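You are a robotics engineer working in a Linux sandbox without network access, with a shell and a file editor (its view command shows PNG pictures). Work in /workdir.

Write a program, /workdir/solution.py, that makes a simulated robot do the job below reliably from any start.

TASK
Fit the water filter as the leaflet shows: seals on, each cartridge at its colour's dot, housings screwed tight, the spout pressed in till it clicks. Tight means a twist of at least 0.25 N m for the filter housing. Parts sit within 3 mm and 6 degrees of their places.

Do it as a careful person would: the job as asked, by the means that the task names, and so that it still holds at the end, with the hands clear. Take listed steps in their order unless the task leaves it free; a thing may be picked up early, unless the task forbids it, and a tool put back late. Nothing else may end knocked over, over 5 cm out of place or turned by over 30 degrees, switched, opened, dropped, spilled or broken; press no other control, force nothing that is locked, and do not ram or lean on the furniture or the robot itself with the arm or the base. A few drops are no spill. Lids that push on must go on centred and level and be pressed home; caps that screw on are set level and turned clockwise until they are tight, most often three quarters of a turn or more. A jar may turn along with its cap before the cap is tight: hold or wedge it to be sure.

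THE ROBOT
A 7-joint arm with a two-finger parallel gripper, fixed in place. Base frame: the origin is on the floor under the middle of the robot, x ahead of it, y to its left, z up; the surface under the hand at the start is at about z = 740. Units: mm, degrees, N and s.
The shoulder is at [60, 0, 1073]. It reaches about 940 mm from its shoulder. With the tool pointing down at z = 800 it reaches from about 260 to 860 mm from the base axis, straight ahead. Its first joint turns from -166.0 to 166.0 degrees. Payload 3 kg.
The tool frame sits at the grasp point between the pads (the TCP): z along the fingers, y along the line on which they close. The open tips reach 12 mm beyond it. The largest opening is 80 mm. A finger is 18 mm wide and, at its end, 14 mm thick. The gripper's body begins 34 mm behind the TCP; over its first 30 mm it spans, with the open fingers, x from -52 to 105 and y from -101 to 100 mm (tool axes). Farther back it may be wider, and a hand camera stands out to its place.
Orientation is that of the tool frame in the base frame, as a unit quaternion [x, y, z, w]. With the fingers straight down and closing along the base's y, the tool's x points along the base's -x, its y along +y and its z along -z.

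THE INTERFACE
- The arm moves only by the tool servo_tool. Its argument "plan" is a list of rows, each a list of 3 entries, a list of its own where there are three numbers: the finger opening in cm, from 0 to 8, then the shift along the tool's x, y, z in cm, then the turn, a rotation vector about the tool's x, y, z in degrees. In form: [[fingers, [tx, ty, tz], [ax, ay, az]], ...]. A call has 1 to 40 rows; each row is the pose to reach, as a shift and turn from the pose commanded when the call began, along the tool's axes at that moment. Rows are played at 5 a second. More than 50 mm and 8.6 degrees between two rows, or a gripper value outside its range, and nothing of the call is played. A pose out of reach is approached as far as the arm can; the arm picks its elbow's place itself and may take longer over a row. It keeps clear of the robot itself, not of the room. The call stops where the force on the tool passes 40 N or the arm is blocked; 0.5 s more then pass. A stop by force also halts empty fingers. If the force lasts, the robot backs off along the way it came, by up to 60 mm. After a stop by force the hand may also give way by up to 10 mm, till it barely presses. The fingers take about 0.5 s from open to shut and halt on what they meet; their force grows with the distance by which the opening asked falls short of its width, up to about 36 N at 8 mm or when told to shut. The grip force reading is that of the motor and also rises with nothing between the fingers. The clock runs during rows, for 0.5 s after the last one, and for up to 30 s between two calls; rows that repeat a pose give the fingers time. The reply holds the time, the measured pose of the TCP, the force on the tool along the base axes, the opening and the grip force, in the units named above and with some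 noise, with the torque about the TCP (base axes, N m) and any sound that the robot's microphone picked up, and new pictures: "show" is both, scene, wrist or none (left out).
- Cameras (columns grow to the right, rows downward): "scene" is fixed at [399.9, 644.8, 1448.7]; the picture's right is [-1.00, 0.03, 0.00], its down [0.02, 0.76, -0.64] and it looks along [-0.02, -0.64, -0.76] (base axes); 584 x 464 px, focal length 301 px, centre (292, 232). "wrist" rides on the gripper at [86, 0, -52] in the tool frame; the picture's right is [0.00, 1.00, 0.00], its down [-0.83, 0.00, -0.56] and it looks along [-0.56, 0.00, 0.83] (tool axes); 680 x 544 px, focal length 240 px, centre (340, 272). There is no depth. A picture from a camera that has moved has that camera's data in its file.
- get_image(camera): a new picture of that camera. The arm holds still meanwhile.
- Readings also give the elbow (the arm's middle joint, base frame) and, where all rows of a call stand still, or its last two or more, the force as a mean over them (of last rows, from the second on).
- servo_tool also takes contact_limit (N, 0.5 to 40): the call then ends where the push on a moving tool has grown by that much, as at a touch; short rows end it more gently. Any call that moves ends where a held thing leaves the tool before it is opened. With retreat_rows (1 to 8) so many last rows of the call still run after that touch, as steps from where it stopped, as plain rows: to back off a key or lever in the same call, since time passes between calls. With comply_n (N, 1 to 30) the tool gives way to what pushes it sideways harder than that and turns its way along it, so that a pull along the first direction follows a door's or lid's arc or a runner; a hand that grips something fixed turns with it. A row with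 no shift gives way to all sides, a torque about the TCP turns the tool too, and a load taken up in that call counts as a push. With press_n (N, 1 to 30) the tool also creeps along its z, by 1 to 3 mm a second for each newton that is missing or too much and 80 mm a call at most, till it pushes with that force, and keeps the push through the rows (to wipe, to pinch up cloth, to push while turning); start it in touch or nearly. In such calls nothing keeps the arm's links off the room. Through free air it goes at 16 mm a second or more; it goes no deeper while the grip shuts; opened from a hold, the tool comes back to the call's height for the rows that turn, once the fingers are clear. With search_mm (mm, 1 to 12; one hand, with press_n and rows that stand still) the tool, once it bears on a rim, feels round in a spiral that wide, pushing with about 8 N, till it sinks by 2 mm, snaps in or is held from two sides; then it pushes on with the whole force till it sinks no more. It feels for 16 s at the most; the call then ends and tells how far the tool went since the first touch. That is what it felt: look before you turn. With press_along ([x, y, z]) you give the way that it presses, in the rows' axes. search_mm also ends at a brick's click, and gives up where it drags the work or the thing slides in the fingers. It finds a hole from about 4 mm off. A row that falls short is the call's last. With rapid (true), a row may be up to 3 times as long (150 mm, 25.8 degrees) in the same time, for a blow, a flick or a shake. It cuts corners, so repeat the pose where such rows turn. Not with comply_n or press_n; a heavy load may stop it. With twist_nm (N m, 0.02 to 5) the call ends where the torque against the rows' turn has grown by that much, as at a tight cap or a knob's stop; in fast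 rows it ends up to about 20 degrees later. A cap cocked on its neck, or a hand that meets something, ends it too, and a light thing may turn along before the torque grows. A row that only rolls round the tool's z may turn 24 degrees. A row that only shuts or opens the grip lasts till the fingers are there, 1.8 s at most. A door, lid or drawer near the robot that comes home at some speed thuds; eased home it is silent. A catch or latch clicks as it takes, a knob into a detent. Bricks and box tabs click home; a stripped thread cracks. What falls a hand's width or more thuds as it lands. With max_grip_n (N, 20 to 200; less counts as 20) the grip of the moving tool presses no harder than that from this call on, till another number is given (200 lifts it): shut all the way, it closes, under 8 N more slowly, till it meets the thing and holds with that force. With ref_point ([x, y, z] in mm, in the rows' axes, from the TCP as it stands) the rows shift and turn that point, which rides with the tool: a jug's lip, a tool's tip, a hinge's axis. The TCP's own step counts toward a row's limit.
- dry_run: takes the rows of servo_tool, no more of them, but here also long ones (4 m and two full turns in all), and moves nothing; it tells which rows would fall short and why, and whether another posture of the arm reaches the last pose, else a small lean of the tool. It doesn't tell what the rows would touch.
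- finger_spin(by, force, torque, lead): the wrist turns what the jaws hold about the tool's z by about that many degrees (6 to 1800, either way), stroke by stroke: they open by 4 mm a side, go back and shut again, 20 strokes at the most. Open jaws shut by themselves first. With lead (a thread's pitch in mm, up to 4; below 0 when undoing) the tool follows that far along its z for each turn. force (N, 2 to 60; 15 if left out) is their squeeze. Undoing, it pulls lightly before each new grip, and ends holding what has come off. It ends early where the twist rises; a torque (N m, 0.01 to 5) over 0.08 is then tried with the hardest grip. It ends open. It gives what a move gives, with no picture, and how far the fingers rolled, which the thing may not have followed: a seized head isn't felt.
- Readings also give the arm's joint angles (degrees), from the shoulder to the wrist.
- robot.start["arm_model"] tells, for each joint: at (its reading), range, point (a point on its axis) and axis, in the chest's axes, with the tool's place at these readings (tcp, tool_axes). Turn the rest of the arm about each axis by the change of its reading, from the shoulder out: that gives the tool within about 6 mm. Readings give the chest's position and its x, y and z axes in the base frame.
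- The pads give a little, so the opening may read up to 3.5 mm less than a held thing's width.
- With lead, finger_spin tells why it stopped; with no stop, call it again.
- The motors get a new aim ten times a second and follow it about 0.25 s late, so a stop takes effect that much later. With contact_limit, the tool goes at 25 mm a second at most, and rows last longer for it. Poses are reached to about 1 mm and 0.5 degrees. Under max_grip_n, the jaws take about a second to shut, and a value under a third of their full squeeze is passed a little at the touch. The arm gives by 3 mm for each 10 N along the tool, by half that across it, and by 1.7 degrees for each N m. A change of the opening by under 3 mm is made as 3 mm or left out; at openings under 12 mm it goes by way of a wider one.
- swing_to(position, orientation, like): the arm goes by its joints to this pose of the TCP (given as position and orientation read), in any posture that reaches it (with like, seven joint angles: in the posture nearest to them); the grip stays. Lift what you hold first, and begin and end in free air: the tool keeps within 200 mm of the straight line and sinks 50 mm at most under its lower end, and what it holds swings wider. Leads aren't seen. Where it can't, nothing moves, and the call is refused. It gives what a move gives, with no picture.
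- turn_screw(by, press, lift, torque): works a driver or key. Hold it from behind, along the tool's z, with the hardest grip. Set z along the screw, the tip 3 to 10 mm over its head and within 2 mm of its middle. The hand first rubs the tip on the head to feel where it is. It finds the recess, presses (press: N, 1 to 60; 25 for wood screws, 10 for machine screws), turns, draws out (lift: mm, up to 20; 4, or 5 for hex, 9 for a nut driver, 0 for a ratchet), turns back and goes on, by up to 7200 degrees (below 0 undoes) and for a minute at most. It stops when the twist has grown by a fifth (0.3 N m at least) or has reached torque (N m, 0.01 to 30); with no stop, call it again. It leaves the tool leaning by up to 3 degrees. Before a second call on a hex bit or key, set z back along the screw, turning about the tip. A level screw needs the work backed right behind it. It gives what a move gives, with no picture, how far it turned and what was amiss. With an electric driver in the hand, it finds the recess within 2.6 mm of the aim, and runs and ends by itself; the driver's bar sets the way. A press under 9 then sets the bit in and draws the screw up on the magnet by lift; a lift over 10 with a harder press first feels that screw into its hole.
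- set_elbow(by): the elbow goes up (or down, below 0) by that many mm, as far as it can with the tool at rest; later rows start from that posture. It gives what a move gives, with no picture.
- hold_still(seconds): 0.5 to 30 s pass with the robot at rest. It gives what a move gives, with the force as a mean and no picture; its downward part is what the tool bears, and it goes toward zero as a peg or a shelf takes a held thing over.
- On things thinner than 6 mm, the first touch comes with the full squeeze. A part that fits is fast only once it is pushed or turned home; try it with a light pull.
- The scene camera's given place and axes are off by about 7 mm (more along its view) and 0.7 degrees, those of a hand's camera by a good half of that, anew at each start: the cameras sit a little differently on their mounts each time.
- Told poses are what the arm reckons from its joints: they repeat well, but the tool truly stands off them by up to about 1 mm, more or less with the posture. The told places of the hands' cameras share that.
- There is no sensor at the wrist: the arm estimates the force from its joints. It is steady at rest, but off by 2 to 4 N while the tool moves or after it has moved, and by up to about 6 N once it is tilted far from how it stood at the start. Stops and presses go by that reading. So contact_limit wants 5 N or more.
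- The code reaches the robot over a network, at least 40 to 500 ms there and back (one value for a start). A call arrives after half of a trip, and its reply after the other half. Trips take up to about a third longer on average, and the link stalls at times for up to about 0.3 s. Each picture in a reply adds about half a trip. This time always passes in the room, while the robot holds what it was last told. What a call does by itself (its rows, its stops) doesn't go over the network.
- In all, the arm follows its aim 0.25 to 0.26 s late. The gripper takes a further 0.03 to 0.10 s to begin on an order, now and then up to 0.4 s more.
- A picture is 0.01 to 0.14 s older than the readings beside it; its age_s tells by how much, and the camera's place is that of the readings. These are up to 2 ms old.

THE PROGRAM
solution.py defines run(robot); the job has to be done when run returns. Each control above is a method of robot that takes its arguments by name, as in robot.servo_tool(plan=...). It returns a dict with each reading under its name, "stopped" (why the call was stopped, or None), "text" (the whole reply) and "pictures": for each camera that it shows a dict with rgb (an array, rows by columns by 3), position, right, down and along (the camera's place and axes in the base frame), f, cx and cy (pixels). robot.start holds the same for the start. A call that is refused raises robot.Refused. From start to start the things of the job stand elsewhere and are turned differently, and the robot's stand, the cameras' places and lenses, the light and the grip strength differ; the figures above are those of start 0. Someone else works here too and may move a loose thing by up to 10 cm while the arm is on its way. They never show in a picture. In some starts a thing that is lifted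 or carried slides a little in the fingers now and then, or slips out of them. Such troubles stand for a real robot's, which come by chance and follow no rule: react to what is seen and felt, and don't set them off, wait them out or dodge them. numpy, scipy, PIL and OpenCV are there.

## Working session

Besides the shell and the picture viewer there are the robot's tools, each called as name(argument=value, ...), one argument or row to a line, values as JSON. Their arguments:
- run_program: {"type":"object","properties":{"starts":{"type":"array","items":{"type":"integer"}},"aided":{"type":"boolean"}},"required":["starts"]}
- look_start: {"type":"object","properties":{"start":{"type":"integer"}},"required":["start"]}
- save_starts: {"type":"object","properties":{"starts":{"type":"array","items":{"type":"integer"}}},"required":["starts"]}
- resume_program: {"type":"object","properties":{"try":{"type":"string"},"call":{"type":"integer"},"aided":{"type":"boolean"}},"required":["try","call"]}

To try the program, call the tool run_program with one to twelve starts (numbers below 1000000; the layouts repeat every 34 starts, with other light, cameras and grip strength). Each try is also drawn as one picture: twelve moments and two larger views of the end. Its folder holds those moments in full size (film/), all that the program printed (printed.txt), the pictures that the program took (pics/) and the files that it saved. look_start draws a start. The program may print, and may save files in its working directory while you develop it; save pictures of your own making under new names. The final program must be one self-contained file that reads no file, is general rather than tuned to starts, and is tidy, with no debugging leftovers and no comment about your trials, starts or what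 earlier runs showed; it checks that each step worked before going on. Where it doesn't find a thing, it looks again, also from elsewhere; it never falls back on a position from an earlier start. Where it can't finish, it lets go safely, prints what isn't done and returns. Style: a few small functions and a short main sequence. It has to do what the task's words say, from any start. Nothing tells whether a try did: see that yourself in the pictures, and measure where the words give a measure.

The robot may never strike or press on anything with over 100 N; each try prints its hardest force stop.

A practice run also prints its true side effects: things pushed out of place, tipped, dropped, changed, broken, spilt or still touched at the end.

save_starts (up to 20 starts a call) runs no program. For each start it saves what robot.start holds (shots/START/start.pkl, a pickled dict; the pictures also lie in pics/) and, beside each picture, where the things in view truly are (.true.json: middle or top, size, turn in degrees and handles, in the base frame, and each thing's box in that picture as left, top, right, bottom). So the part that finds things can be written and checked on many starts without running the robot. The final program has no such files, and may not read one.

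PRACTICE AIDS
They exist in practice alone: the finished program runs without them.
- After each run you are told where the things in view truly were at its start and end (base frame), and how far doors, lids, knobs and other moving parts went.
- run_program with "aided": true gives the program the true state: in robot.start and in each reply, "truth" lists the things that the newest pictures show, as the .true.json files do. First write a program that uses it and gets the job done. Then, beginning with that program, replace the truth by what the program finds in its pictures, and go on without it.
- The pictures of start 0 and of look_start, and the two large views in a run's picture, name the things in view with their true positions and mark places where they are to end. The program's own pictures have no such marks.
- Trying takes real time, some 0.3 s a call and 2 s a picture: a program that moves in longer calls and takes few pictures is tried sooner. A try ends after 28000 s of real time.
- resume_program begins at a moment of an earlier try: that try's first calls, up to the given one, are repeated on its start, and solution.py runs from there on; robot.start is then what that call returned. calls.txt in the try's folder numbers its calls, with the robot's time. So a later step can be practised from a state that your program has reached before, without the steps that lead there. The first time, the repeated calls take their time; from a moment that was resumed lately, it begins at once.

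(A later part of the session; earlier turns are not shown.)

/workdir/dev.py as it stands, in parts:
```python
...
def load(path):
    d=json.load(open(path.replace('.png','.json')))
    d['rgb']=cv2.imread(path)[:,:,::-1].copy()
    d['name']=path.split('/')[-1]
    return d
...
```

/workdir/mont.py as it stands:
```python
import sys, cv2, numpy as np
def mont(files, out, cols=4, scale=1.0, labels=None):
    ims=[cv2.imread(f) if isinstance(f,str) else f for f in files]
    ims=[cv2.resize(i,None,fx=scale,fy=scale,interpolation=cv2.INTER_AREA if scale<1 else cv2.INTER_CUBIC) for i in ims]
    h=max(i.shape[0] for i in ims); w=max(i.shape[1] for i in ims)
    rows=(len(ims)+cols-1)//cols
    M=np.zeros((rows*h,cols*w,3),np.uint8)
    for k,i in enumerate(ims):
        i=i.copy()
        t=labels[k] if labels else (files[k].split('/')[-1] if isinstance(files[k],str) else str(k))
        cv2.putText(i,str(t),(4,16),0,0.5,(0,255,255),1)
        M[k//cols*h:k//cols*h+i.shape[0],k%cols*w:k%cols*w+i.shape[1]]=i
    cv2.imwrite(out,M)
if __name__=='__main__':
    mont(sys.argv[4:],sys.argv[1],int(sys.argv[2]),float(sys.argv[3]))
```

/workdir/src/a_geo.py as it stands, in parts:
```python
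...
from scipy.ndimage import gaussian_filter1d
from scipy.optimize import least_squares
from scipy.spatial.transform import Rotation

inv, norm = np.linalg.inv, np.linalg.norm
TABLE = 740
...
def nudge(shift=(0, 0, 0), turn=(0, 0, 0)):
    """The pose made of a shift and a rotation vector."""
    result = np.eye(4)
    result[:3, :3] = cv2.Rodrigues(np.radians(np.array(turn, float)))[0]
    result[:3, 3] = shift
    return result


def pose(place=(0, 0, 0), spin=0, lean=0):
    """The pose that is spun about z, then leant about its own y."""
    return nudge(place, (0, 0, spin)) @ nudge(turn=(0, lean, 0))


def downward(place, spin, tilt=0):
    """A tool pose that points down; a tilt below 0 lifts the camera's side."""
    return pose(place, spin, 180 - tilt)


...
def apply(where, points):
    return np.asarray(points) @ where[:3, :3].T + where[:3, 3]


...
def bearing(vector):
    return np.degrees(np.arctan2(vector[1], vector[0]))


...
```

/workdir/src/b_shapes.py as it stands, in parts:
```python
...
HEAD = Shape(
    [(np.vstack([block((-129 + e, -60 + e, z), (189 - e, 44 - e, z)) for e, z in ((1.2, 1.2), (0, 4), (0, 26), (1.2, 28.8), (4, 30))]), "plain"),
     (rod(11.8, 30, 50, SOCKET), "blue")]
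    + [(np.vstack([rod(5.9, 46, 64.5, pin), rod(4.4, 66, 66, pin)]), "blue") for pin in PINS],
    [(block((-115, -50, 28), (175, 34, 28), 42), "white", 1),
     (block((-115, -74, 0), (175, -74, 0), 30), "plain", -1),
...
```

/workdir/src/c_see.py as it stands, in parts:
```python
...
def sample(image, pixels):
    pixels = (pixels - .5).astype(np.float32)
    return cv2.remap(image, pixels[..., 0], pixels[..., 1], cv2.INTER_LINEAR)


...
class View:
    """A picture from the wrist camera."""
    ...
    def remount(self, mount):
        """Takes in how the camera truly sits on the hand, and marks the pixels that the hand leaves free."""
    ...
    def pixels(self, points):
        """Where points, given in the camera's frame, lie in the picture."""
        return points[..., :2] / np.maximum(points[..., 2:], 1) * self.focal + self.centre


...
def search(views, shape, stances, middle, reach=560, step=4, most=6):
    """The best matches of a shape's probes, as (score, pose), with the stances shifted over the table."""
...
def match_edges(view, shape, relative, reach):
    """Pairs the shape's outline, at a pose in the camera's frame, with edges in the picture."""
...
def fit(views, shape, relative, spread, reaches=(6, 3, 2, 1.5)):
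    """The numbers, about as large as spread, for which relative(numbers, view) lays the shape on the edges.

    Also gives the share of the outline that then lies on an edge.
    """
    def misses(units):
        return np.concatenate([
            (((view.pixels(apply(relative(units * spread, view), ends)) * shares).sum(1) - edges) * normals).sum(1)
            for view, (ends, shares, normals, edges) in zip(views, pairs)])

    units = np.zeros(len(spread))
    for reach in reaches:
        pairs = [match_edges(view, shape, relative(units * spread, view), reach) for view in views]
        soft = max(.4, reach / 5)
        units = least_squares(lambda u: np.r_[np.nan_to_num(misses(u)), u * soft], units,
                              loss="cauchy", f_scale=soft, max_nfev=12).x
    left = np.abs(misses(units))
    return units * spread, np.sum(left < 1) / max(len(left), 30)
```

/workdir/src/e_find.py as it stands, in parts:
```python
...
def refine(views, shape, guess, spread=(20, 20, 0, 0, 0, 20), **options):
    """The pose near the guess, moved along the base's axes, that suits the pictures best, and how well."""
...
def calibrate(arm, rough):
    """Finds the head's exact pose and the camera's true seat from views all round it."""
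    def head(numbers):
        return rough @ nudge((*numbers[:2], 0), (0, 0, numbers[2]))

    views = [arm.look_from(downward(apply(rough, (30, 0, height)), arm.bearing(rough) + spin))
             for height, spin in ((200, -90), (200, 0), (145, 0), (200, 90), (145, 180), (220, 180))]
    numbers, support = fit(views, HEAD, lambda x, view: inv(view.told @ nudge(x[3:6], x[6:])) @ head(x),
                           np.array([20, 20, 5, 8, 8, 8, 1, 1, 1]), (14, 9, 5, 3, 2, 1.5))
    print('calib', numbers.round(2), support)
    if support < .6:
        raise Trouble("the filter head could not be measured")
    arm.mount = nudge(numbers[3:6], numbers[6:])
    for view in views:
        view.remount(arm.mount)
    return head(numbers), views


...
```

run_program(
  starts=[0,1,2,3,4,13,30,31],
  aided=true,
)

```text
start 0: the program ran to its end; ended at 49 s after 28 calls; force stops 0; side effects: none; picture: runs/015_start0/film.png
truly, at the start (base frame, mm): black seal middle [727.0, 327.0, 754.0], turned -81.0 degrees; white cartridge middle [641.0, 460.0, 775.0], turned 84.0 degrees; black seal middle [739.0, 247.0, 754.0], turned -81.0 degrees; black cartridge middle [596.0, 398.0, 775.0], turned 103.0 degrees; black seal middle [751.0, 168.0, 754.0], turned -81.0 degrees; orange cartridge middle [423.0, 302.0, 775.0], turned -91.0 degrees; filter housing middle [455.0, -57.0, 767.0], turned 119.0 degrees; filter housing middle [633.0, -210.0, 767.0], turned -90.0 degrees; filter housing middle [710.0, -90.0, 767.0], turned -6.0 degrees; spout middle [774.0, 0.0, 818.0], turned 1.0 degrees
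truly, at the end (base frame, mm): black seal middle [727.0, 327.0, 754.0], turned -81.0 degrees; white cartridge middle [641.0, 460.0, 775.0], turned 84.0 degrees; black seal middle [739.0, 247.0, 754.0], turned -81.0 degrees; black cartridge middle [596.0, 398.0, 775.0], turned 103.0 degrees; black seal middle [751.0, 168.0, 754.0], turned -81.0 degrees; orange cartridge middle [423.0, 302.0, 775.0], turned -91.0 degrees; filter housing middle [633.0, -210.0, 767.0], turned -90.0 degrees; filter housing middle [710.0, -90.0, 767.0], turned -6.0 degrees; spout middle [774.0, 0.0, 818.0], turned 1.0 degrees; seal rest middle [739.0, 247.0, 746.0], turned -81.0 degrees
calib [-1.89 -1.02 -0.28  1.24 -2.44 -0.9  -0.23 -0.04  0.17] 0.9145690312738368

start 1: the program ran to its end; ended at 58 s after 26 calls; force stops 0; side effects: none; picture: runs/015_start1/film.png
truly, at the start (base frame, mm): black seal middle [787.0, 219.0, 754.0], turned -94.0 degrees; white cartridge middle [539.0, 395.0, 775.0], turned -154.0 degrees; black seal middle [781.0, 140.0, 754.0], turned -94.0 degrees; black cartridge middle [722.0, 303.0, 775.0], turned 169.0 degrees; black seal middle [775.0, 60.0, 754.0], turned -94.0 degrees; orange cartridge middle [433.0, 203.0, 775.0], turned -19.0 degrees; filter housing middle [441.0, -174.0, 767.0], turned -173.0 degrees; filter housing middle [532.0, -344.0, 767.0], turned -10.0 degrees; filter housing middle [677.0, -261.0, 767.0], turned -85.0 degrees; spout middle [760.0, -146.0, 818.0], turned 18.0 degrees
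truly, at the end (base frame, mm): black seal middle [787.0, 219.0, 754.0], turned -94.0 degrees; white cartridge middle [539.0, 395.0, 775.0], turned -154.0 degrees; black seal middle [781.0, 140.0, 754.0], turned -94.0 degrees; black cartridge middle [722.0, 303.0, 775.0], turned 169.0 degrees; black seal middle [775.0, 60.0, 754.0], turned -94.0 degrees; orange cartridge middle [433.0, 203.0, 775.0], turned -19.0 degrees; filter housing middle [441.0, -174.0, 767.0], turned -173.0 degrees; filter housing middle [532.0, -344.0, 767.0], turned -10.0 degrees; filter housing middle [677.0, -261.0, 767.0], turned -85.0 degrees; spout middle [760.0, -146.0, 818.0], turned 18.0 degrees; seal rest middle [781.0, 140.0, 746.0], turned -94.0 degrees
calib [ 2.74 -0.36 -0.21 -0.01 -5.12  4.66 -0.01  0.1   0.2 ] 0.8600917431192661

start 2: the program ran to its end; ended at 66 s after 30 calls; force stops 0; side effects: none; picture: runs/015_start2/film.png
truly, at the start (base frame, mm): black seal middle [833.0, -225.0, 754.0], turned -132.0 degrees; white cartridge middle [845.0, -34.0, 775.0], turned 66.0 degrees; black seal middle [779.0, -285.0, 754.0], turned -132.0 degrees; black cartridge middle [911.0, -83.0, 775.0], turned 88.0 degrees; black seal middle [726.0, -344.0, 754.0], turned -132.0 degrees; orange cartridge middle [680.0, -45.0, 775.0], turned 5.0 degrees; filter housing middle [447.0, -280.0, 767.0], turned 57.0 degrees; filter housing middle [419.0, -447.0, 790.0], turned -145.0 degrees; filter housing middle [526.0, -542.0, 767.0], turned 67.0 degrees; spout middle [608.0, -432.0, 818.0], turned -60.0 degrees
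truly, at the end (base frame, mm): black seal middle [833.0, -225.0, 754.0], turned -132.0 degrees; white cartridge middle [845.0, -34.0, 775.0], turned 66.0 degrees; black seal middle [779.0, -285.0, 754.0], turned -132.0 degrees; black cartridge middle [911.0, -83.0, 775.0], turned 88.0 degrees; black seal middle [726.0, -344.0, 754.0], turned -132.0 degrees; orange cartridge middle [680.0, -45.0, 775.0], turned 5.0 degrees; filter housing middle [447.0, -280.0, 767.0], turned 57.0 degrees; filter housing middle [419.0, -447.0, 790.0], turned -145.0 degrees; filter housing middle [526.0, -542.0, 767.0], turned 67.0 degrees; spout middle [608.0, -432.0, 818.0], turned -60.0 degrees
calib [ 4.63  7.28  0.06 -6.36  4.7  -0.21 -0.54 -0.17 -0.2 ] 0.8837386018237082

start 3: the program ran to its end; ended at 56 s after 26 calls; force stops 0; side effects: none; picture: runs/015_start3/film.png
truly, at the start (base frame, mm): black seal middle [749.0, 404.0, 754.0], turned -90.0 degrees; white cartridge middle [566.0, 543.0, 775.0], turned -131.0 degrees; black seal middle [749.0, 324.0, 754.0], turned -90.0 degrees; black cartridge middle [724.0, 496.0, 775.0], turned 178.0 degrees; black seal middle [749.0, 244.0, 754.0], turned -90.0 degrees; orange cartridge middle [504.0, 444.0, 775.0], turned 180.0 degrees; filter housing middle [487.0, 85.0, 767.0], turned -4.0 degrees; filter housing middle [563.0, -40.0, 767.0], turned -168.0 degrees; filter housing middle [690.0, 16.0, 767.0], turned 84.0 degrees; spout middle [750.0, 95.0, 818.0], turned -4.0 degrees
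truly, at the end (base frame, mm): black seal middle [749.0, 404.0, 754.0], turned -90.0 degrees; white cartridge middle [566.0, 543.0, 775.0], turned -131.0 degrees; black seal middle [749.0, 324.0, 754.0], turned -90.0 degrees; black cartridge middle [724.0, 496.0, 775.0], turned 178.0 degrees; black seal middle [749.0, 244.0, 754.0], turned -90.0 degrees; orange cartridge middle [504.0, 444.0, 775.0], turned 180.0 degrees; filter housing middle [487.0, 85.0, 767.0], turned -4.0 degrees; filter housing middle [690.0, 16.0, 767.0], turned 84.0 degrees; spout middle [750.0, 95.0, 818.0], turned -4.0 degrees
calib [-4.86 -1.66 -0.05  1.8   0.67 -9.66 -0.24  0.08  0.15] 0.8910355486862442

start 4: the program ran to its end; ended at 46 s after 26 calls; force stops 0; side effects: none; picture: runs/015_start4/film.png
truly, at the start (base frame, mm): black seal middle [513.0, -541.0, 754.0], turned -128.0 degrees; white cartridge middle [622.0, -276.0, 775.0], turned 60.0 degrees; black seal middle [464.0, -604.0, 754.0], turned -128.0 degrees; black cartridge middle [583.0, -447.0, 775.0], turned 50.0 degrees; black seal middle [415.0, -668.0, 754.0], turned -128.0 degrees; orange cartridge middle [389.0, -280.0, 775.0], turned 104.0 degrees; filter housing middle [116.0, -595.0, 767.0], turned -50.0 degrees; filter housing middle [118.0, -768.0, 767.0], turned -34.0 degrees; filter housing middle [205.0, -745.0, 790.0], turned -135.0 degrees; spout middle [307.0, -766.0, 818.0], turned -57.0 degrees; seal rest middle [464.0, -604.0, 746.0], turned -128.0 degrees
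truly, at the end (base frame, mm): black seal middle [513.0, -541.0, 754.0], turned -128.0 degrees; white cartridge middle [622.0, -276.0, 775.0], turned 60.0 degrees; black seal middle [464.0, -604.0, 754.0], turned -128.0 degrees; black cartridge middle [583.0, -447.0, 775.0], turned 50.0 degrees; black seal middle [415.0, -668.0, 754.0], turned -128.0 degrees; orange cartridge middle [389.0, -280.0, 775.0], turned 104.0 degrees; filter housing middle [116.0, -595.0, 767.0], turned -50.0 degrees; filter housing middle [118.0, -768.0, 767.0], turned -34.0 degrees; filter housing middle [205.0, -745.0, 790.0], turned -135.0 degrees; spout middle [307.0, -766.0, 818.0], turned -57.0 degrees; seal rest middle [464.0, -604.0, 746.0], turned -128.0 degrees
calib [ 0.65  1.72  0.65 -1.22  0.28  2.23  0.06  0.45 -0.65] 0.9164750957854406

start 13: the program ran to its end; ended at 42 s after 26 calls; force stops 0; side effects: none; picture: runs/015_start13/film.png
truly, at the start (base frame, mm): black seal middle [768.0, 454.0, 754.0], turned -109.0 degrees; white cartridge middle [648.0, 675.0, 775.0], turned 20.0 degrees; black seal middle [742.0, 378.0, 754.0], turned -109.0 degrees; black cartridge middle [705.0, 594.0, 775.0], turned 120.0 degrees; black seal middle [715.0, 303.0, 754.0], turned -109.0 degrees; orange cartridge middle [530.0, 583.0, 775.0], turned -159.0 degrees; filter housing middle [453.0, 81.0, 767.0], turned 73.0 degrees; filter housing middle [618.0, -139.0, 767.0], turned -135.0 degrees; filter housing middle [717.0, -4.0, 767.0], turned -128.0 degrees; spout middle [749.0, 113.0, 818.0], turned 2.0 degrees
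truly, at the end (base frame, mm): black seal middle [768.0, 454.0, 754.0], turned -109.0 degrees; white cartridge middle [648.0, 675.0, 775.0], turned 20.0 degrees; black seal middle [742.0, 378.0, 754.0], turned -109.0 degrees; black cartridge middle [705.0, 594.0, 775.0], turned 120.0 degrees; black seal middle [715.0, 303.0, 754.0], turned -109.0 degrees; orange cartridge middle [530.0, 583.0, 775.0], turned -159.0 degrees; filter housing middle [453.0, 81.0, 767.0], turned 73.0 degrees; filter housing middle [618.0, -139.0, 767.0], turned -135.0 degrees; filter housing middle [717.0, -4.0, 767.0], turned -128.0 degrees; spout middle [749.0, 113.0, 818.0], turned 2.0 degrees
calib [-2.24  2.31  0.32 -2.88  3.32  0.35  0.12  0.5  -0.23] 0.8483699772554966

start 30: the program ran to its end; ended at 57 s after 26 calls; force stops 0; side effects: none; picture: runs/015_start30/film.png
truly, at the start (base frame, mm): black seal middle [39.0, 803.0, 754.0], turned -9.0 degrees; white cartridge middle [-119.0, 635.0, 775.0], turned 90.0 degrees; black seal middle [118.0, 792.0, 754.0], turned -9.0 degrees; black cartridge middle [-51.0, 750.0, 775.0], turned 124.0 degrees; black seal middle [197.0, 780.0, 754.0], turned -9.0 degrees; orange cartridge middle [32.0, 598.0, 775.0], turned -26.0 degrees; filter housing middle [376.0, 446.0, 767.0], turned 94.0 degrees; filter housing middle [488.0, 618.0, 767.0], turned 116.0 degrees; filter housing middle [468.0, 735.0, 790.0], turned 9.0 degrees; spout middle [354.0, 793.0, 818.0], turned 88.0 degrees
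truly, at the end (base frame, mm): black seal middle [39.0, 803.0, 754.0], turned -9.0 degrees; white cartridge middle [-119.0, 635.0, 775.0], turned 90.0 degrees; black seal middle [118.0, 792.0, 754.0], turned -9.0 degrees; black cartridge middle [-51.0, 750.0, 775.0], turned 124.0 degrees; black seal middle [197.0, 780.0, 754.0], turned -9.0 degrees; orange cartridge middle [32.0, 598.0, 775.0], turned -26.0 degrees; filter housing middle [376.0, 446.0, 767.0], turned 94.0 degrees; filter housing middle [488.0, 618.0, 767.0], turned 116.0 degrees; filter housing middle [468.0, 735.0, 790.0], turned 9.0 degrees; spout middle [354.0, 793.0, 818.0], turned 88.0 degrees
calib [-3.99  2.55 -0.04  3.19 -2.05  2.7  -0.1   0.27 -0.1 ] 0.8960244648318043

start 31: the program ran to its end; ended at 60 s after 30 calls; force stops 0; side effects: none; picture: runs/015_start31/film.png
truly, at the start (base frame, mm): black seal middle [842.0, -198.0, 754.0], turned -136.0 degrees; white cartridge middle [791.0, -9.0, 775.0], turned -149.0 degrees; black seal middle [784.0, -254.0, 754.0], turned -136.0 degrees; black cartridge middle [929.0, -158.0, 775.0], turned 100.0 degrees; black seal middle [727.0, -309.0, 754.0], turned -136.0 degrees; orange cartridge middle [686.0, 28.0, 775.0], turned -44.0 degrees; filter housing middle [371.0, -351.0, 767.0], turned -11.0 degrees; filter housing middle [409.0, -552.0, 767.0], turned 0.0 degrees; filter housing middle [485.0, -412.0, 767.0], turned -150.0 degrees; spout middle [633.0, -444.0, 818.0], turned -42.0 degrees
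truly, at the end (base frame, mm): black seal middle [842.0, -198.0, 754.0], turned -136.0 degrees; white cartridge middle [791.0, -9.0, 775.0], turned -149.0 degrees; black seal middle [784.0, -254.0, 754.0], turned -136.0 degrees; black cartridge middle [929.0, -158.0, 775.0], turned 100.0 degrees; black seal middle [727.0, -309.0, 754.0], turned -136.0 degrees; orange cartridge middle [686.0, 28.0, 775.0], turned -44.0 degrees; filter housing middle [371.0, -351.0, 767.0], turned -11.0 degrees; filter housing middle [409.0, -552.0, 767.0], turned 0.0 degrees; filter housing middle [485.0, -412.0, 767.0], turned -150.0 degrees; spout middle [633.0, -444.0, 818.0], turned -42.0 degrees
calib [  2.4   -5.2   15.65 -25.58   6.08   0.93   0.12   8.9  -13.04] 0.8697638994668697
```

```bash
cd /workdir && cat > rl.py <<'E'
"""dev: load a run's views"""
import glob,time,sys,pickle,json,os
exec(''.join(open(f).read() for f in sorted(glob.glob('/workdir/src/*.py'))))
import dev
from mont import mont
np.set_printoptions(precision=2,suppress=True,linewidth=170)
def toolof(e): return nudge(e['position'],Rotation.from_quat(e['orientation']).as_rotvec(degrees=True))
def loadrun(d,sel=None,mount=True):
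    L=pickle.load(open(d+'/log.pkl','rb')); fs=[f for f in sorted(glob.glob(d+'/pics/*_wrist.png')) if not f.endswith('/000_wrist.png')]
    es=[(n+1,e) for n,e in enumerate(L['log']) if 'wrist' in e['pictures']]; V=[]
    fs=fs[len(fs)-len(es):]
    for k,((n,e),f) in enumerate(zip(es,fs)):
        if sel is not None and not sel(k,n,len(es)): continue
        p=dict(e['pictures']['wrist']); p['rgb']=cv2.imread(f)[:,:,::-1].copy()
        v=View(p,toolof(e),e['width']); v.truth=e.get('truth'); v.n=n; v.file=f
        if mount and 'mount' in L['state']: v.remount(L['state']['mount'])
        V.append(v)
    return L,V
def draw(v,items,s=1,gain=1.3,box=None):
    x0,y0,x1,y1=box or (0,0,680,544)
    im=cv2.resize(np.clip(v.rgb[:,:,::-1]*gain*(.7+.3*v.free[...,None]),0,255).astype(np.uint8)[y0:y1,x0:x1],None,fx=s,fy=s,interpolation=cv2.INTER_CUBIC if s>1 else cv2.INTER_AREA)
    for shape,w in items:
        for P,t in shape.pieces:
            h=cv2.convexHull(((v.pixels(apply(inv(v.camera)@w,P))-(x0,y0))*s-.5).astype(np.float32))
            cv2.polylines(im,[np.round(h*16).astype(np.int32)],True,(0,0,255),1,cv2.LINE_AA,4)
    return im
E
cat > t3.py <<'E'
from rl import *
L,V=loadrun('runs/015_start31')
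print(len(V),L['state']['head'])
for e in L['log'][:18]: print(e['call'],e['position'],e['joint angles'])
mont([draw(v,[(HEAD,L['state']['head'])],.6) for v in V[:9]],'v/a.png',3)
E
python t3.py
```

```text
15 [[  -0.49    0.87    0.    685.8 ]
 [  -0.87   -0.49    0.   -205.85]
 [   0.      0.      1.    740.  ]
 [   0.      0.      0.      1.  ]]
swing_to [244.5, -421.4, 1039.8] [-68.4, -12.9, 2.0, 138.0, 0.4, 54.8, -0.4]
servo_tool [244.5, -421.5, 1039.9] [-68.4, -12.9, 2.0, 137.9, 0.4, 54.8, -0.5]
swing_to [-69.5, -441.3, 1039.5] [-103.1, -12.9, -3.2, 137.9, -0.8, 55.0, 0.6]
servo_tool [-69.3, -441.4, 1039.4] [-103.0, -12.9, -3.2, 137.9, -0.8, 54.9, 0.5]
swing_to [472.1, -203.9, 1039.9] [-26.2, -12.9, -0.1, 137.8, -0.2, 55.2, 0.1]
servo_tool [471.8, -204.4, 1039.9] [-26.2, -12.9, -0.1, 137.8, -0.1, 55.2, 0.0]
swing_to [670.3, -229.6, 939.6] [-19.3, 25.9, -1.5, 102.6, 1.0, 51.5, 87.1]
servo_tool [670.4, -229.3, 939.9] [-19.2, 25.9, -1.5, 102.6, 1.0, 51.5, 87.0]
swing_to [670.0, -229.0, 940.2] [-20.2, 25.9, -0.4, 102.5, 0.4, 51.8, -2.5]
servo_tool [670.0, -228.9, 940.1] [-20.3, 25.9, -0.4, 102.5, 0.4, 51.8, -2.5]
swing_to [670.4, -229.2, 885.1] [-20.2, 30.8, -0.5, 103.6, 0.5, 45.8, -2.6]
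servo_tool [670.4, -229.2, 885.2] [-20.2, 30.8, -0.5, 103.6, 0.5, 45.8, -2.6]
swing_to [670.2, -229.1, 939.8] [-20.8, 25.9, 0.2, 102.7, -0.1, 51.4, -92.4]
servo_tool [670.2, -229.2, 939.8] [-20.8, 25.8, 0.2, 102.7, -0.1, 51.4, -92.4]
swing_to [670.1, -229.2, 884.4] [-21.4, 30.8, 0.9, 103.7, -0.7, 45.7, -181.9]
servo_tool [670.2, -229.3, 884.7] [-21.4, 30.8, 0.9, 103.7, -0.7, 45.7, -181.8]
swing_to [670.4, -229.3, 960.0] [-21.9, 24.4, 1.5, 101.8, -0.8, 53.9, -181.8]
servo_tool [670.4, -229.2, 960.4] [-21.9, 24.4, 1.5, 101.7, -0.8, 54.1, -181.8]
```

View /workdir/v/a.png

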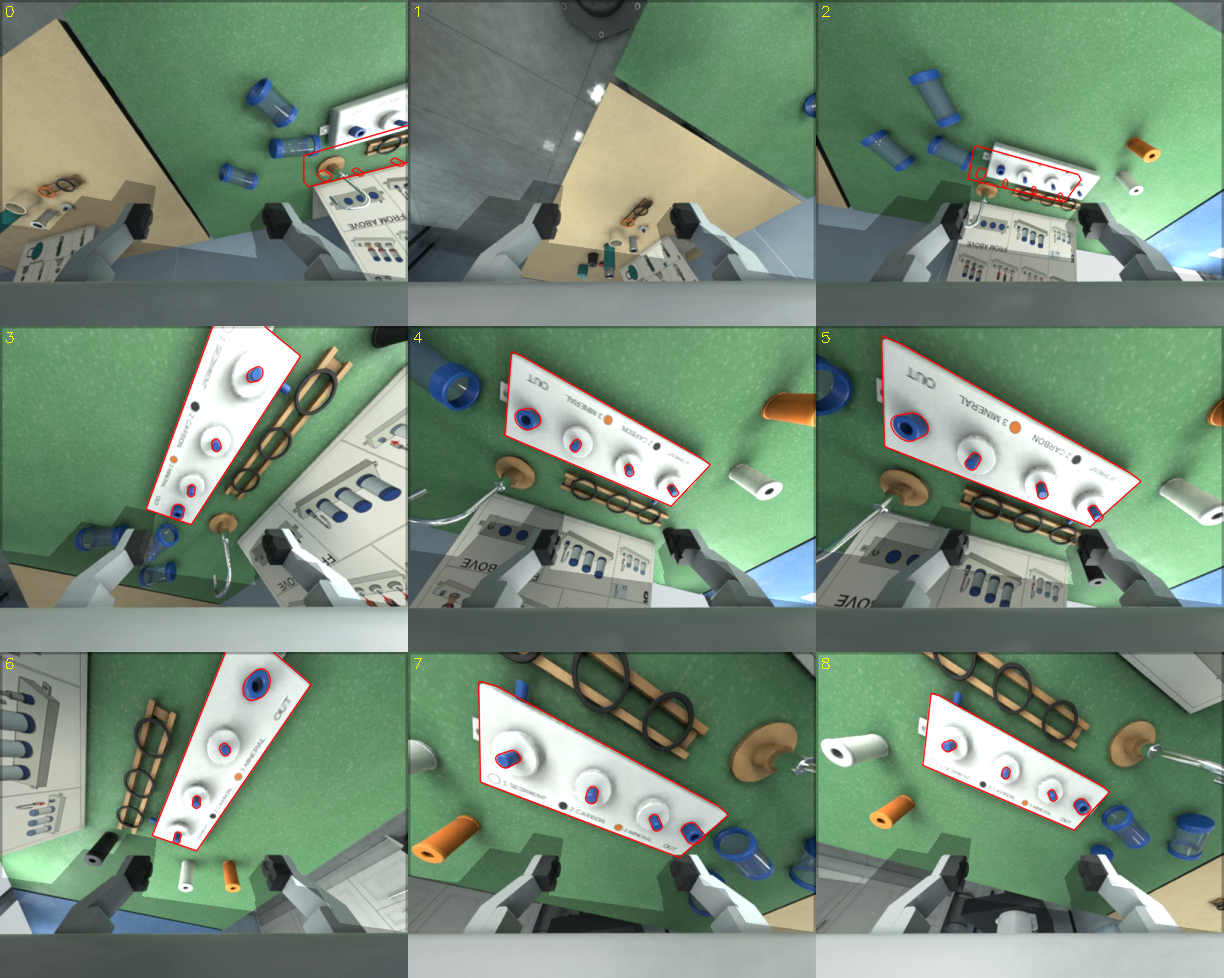

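```bash
cd /workdir && python - <<'E'
import re
s=open('src/c_see.py').read()
a=s.index('    units = np.zeros(len(spread))')
s=s[:a]+'''    units, unit = np.zeros(len(spread)), np.eye(len(spread))
    for reach in reaches:
        pairs = [match_edges(view, shape, relative(units * spread, view), reach) for view in views]
        for _ in range(4):
            left = np.nan_to_num(misses(units))
            slopes = np.array([np.nan_to_num(misses(units + 1e-3 * change)) - left for change in unit]) / 1e-3
            weighted = slopes / (max(.4, reach / 4) ** 2 + left ** 2)
            units = units - np.linalg.solve(weighted @ slopes.T + 5 * unit, weighted @ left + 5 * units)
    left = np.abs(misses(units))
    return units * spread, np.sum(left < 1) / max(len(left), 30)


'''
open('src/c_see.py','w').write(s)
s=open('src/a_geo.py').read().replace('from scipy.optimize import least_squares\n','')
open('src/a_geo.py','w').write(s)
s=open('src/e_find.py').read()
s=s.replace('''downward(apply(rough, (30, 0, height)), arm.bearing(rough) + spin))
             for height, spin in ((200, -90), (200, 0), (145, 0), (200, 90), (145, 180), (220, 180))]''','''downward(apply(rough, (along, 0, height)), arm.bearing(rough) + spin))
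             for along, height, spin in ((-30, 200, -90), (-30, 150, 0), (90, 200, 0), (90, 200, 90), (60, 150, 180), (-30, 200, 180))]''')
open('src/e_find.py','w').write(s)
E
cat > t4.py <<'E'
from rl import *
for d in sorted(glob.glob('runs/015_*')):
    L,V=loadrun(d,mount=False); 
    v=V[-13]; stances = [pose((0, 0, TABLE), spin) for spin in range(0, 360, 6)]
    g=search([v], HEAD, stances, v.tool[:3, 3], most=2)[0][1]; h,s=refine([v],HEAD,g,(20, 20, 4, .5, .5, 10)); rough=pose((*h[:2, 3], TABLE), bearing(h[:3, 0]))
    head=lambda n: rough @ nudge((*n[:2], 0), (0, 0, n[2]))
    for W in (V[-12:],V[-6:],V[-12:-6]):
        t=time.time()
        n,sup=fit(W, HEAD, lambda x, view: inv(view.told @ nudge(x[3:6], x[6:])) @ head(x),np.array([20, 20, 5, 8, 8, 8, 1, 1, 1]), (14, 9, 5, 3, 2, 1.5))
        print(d[9:],n,round(sup,2),round(time.time()-t,1))
E
python t4.py
```

```text
start0 [-1.85 -1.48  0.2   0.47 -2.14 -0.84 -0.14  0.23 -0.2 ] 0.91 0.4
start0 [-1.75 -1.75  0.22  0.89 -2.   -0.81 -0.11  0.19 -0.19] 0.92 0.2
start0 [-1.87 -1.22 -0.11  1.01 -2.42 -0.91 -0.22  0.04  0.04] 0.92 0.2
start1 [ 2.41 -2.24 -0.33  0.31 -5.08  4.62 -0.01  0.    0.27] 0.85 0.4
start1 [ 2.27 -2.33 -0.28  0.62 -3.22  4.6   0.26 -0.01  0.27] 0.85 0.2
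start1 [ 2.43 -2.22 -0.14 -0.17 -5.05  4.61  0.02  0.16  0.12] 0.86 0.2
start13 [-2.2   2.79  0.4  -2.8   3.64  0.39  0.22  0.5  -0.23] 0.82 0.4
start13 [-2.    2.98  0.4  -1.81  3.41  0.14  0.19  0.41 -0.22] 0.8 0.2
start13 [-2.17  2.9  -0.01 -2.26  3.31  0.32  0.12  0.27  0.12] 0.85 0.2
start2 [ 4.43  7.4   0.39 -6.5   4.92 -0.2  -0.49 -0.07 -0.45] 0.88 0.4
start2 [ 4.68  7.53  0.41 -6.68  5.57 -0.42 -0.39 -0.06 -0.45] 0.87 0.2
start2 [ 4.48  7.55 -0.06 -6.08  4.71 -0.23 -0.53 -0.27 -0.06] 0.88 0.2
start3 [-5.51 -0.48 -0.18  2.02  0.9  -9.63 -0.18  0.04  0.14] 0.88 0.4
start3 [-5.34 -0.67 -0.17  2.71  1.53 -9.58 -0.09 -0.02  0.14] 0.89 0.2
start3 [-5.55 -0.46 -0.1   1.67  0.68 -9.67 -0.24  0.13  0.08] 0.89 0.2
start30 [-4.05  2.2  -0.18  3.47 -1.87  2.72 -0.05  0.15  0.09] 0.87 0.4
start30 [-4.38  2.06 -0.17  2.67 -1.54  2.61 -0.    0.21  0.08] 0.84 0.2
start30 [-3.99  2.18 -0.07  3.38 -2.03  2.71 -0.1   0.2  -0.  ] 0.9 0.2
start31 [ 1.74  3.14 -0.04 -2.19  3.18 -1.3   0.18 -0.08  0.17] 0.85 0.4
start31 [ 1.54  2.69 -0.04 -2.03  4.82 -1.37  0.42 -0.08  0.16] 0.85 0.2
start31 [ 1.75  3.22  0.25 -2.86  2.96 -1.24  0.13  0.13 -0.07] 0.87 0.2
start4 [ 0.75  2.08 -0.46  0.13  0.25  2.22  0.06 -0.1   0.28] 0.9 0.4
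start4 [ 0.98  1.59 -0.51  0.55  1.32  2.14  0.21 -0.12  0.33] 0.93 0.2
start4 [ 0.66  2.01 -0.01 -0.26  0.26  2.22  0.06  0.09 -0.11] 0.92 0.2
```

```bash
cd /workdir && cat > recal.py <<'E'
from rl import *
def recal(d):
    L,V=loadrun(d,mount=False)
    v=V[-13]; stances = [pose((0, 0, TABLE), spin) for spin in range(0, 360, 6)]
    g=search([v], HEAD, stances, v.tool[:3, 3], most=2)[0][1]; h,s=refine([v],HEAD,g,(20, 20, 4, .5, .5, 10)); rough=pose((*h[:2, 3], TABLE), bearing(h[:3, 0]))
    head=lambda n: rough @ nudge((*n[:2], 0), (0, 0, n[2]))
    n,sup=fit(V[-12:], HEAD, lambda x, view: inv(view.told @ nudge(x[3:6], x[6:])) @ head(x),np.array([20, 20, 5, 8, 8, 8, 1, 1, 1]), (14, 9, 5, 3, 2, 1.5))
    L['state'].update(head=head(n),mount=nudge(n[3:6],n[6:])); pickle.dump(L,open(d+'/log.pkl','wb'))
for d in sorted(glob.glob('runs/015_*')): recal(d)
E
python recal.py; cat > t5.py <<'E'
from rl import *
ims=[]
for d in sorted(glob.glob('runs/015_*')):
    L,V=loadrun(d); H=L['state']['head']
    u,v=np.meshgrid(np.arange(-600,700,2.5),np.arange(500,-500,-2.5))
    P=apply(H,np.dstack([u,v,0*u])); tot=0;cnt=1e-3
    for w in V[-6:]:
        px=w.pixels(apply(inv(w.camera),P)); s=sample(w.free,px)[...,None]; tot=tot+s*sample(w.rgb,px); cnt=cnt+s
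    im=np.clip(tot/cnt*1.3,0,255).astype(np.uint8)[:,:,::-1].copy()
    for vv in (150,200,250): cv2.line(im,(0,int((500-vv)/2.5)),(30,int((500-vv)/2.5)),(0,0,255),1)
    cv2.line(im,(0,int(300/2.5)),(520,int(300/2.5)),(0,0,255),1)
    for uu in (-200,0,200): cv2.line(im,(int((uu+600)/2.5),100),(int((uu+600)/2.5),140),(0,0,255),1)
    sh=apply(inv(H),[60,0,740]); print(d,sh)
    ims.append(im)
mont(ims,'v/a.png',3)
E
python t5.py
```

```text
runs/015_start0 [ 190.02 -577.82    0.  ]
runs/015_start1 [  90.59 -577.65    0.  ]
runs/015_start13 [ 290.84 -579.57    0.  ]
runs/015_start2 [ 298.15 -595.09    0.  ]
runs/015_start3 [ 290.67 -577.4     0.  ]
runs/015_start30 [ -99.89 -687.4     0.  ]
runs/015_start31 [ 297.03 -595.78    0.  ]
runs/015_start4 [-152.9  -594.97    0.  ]
```

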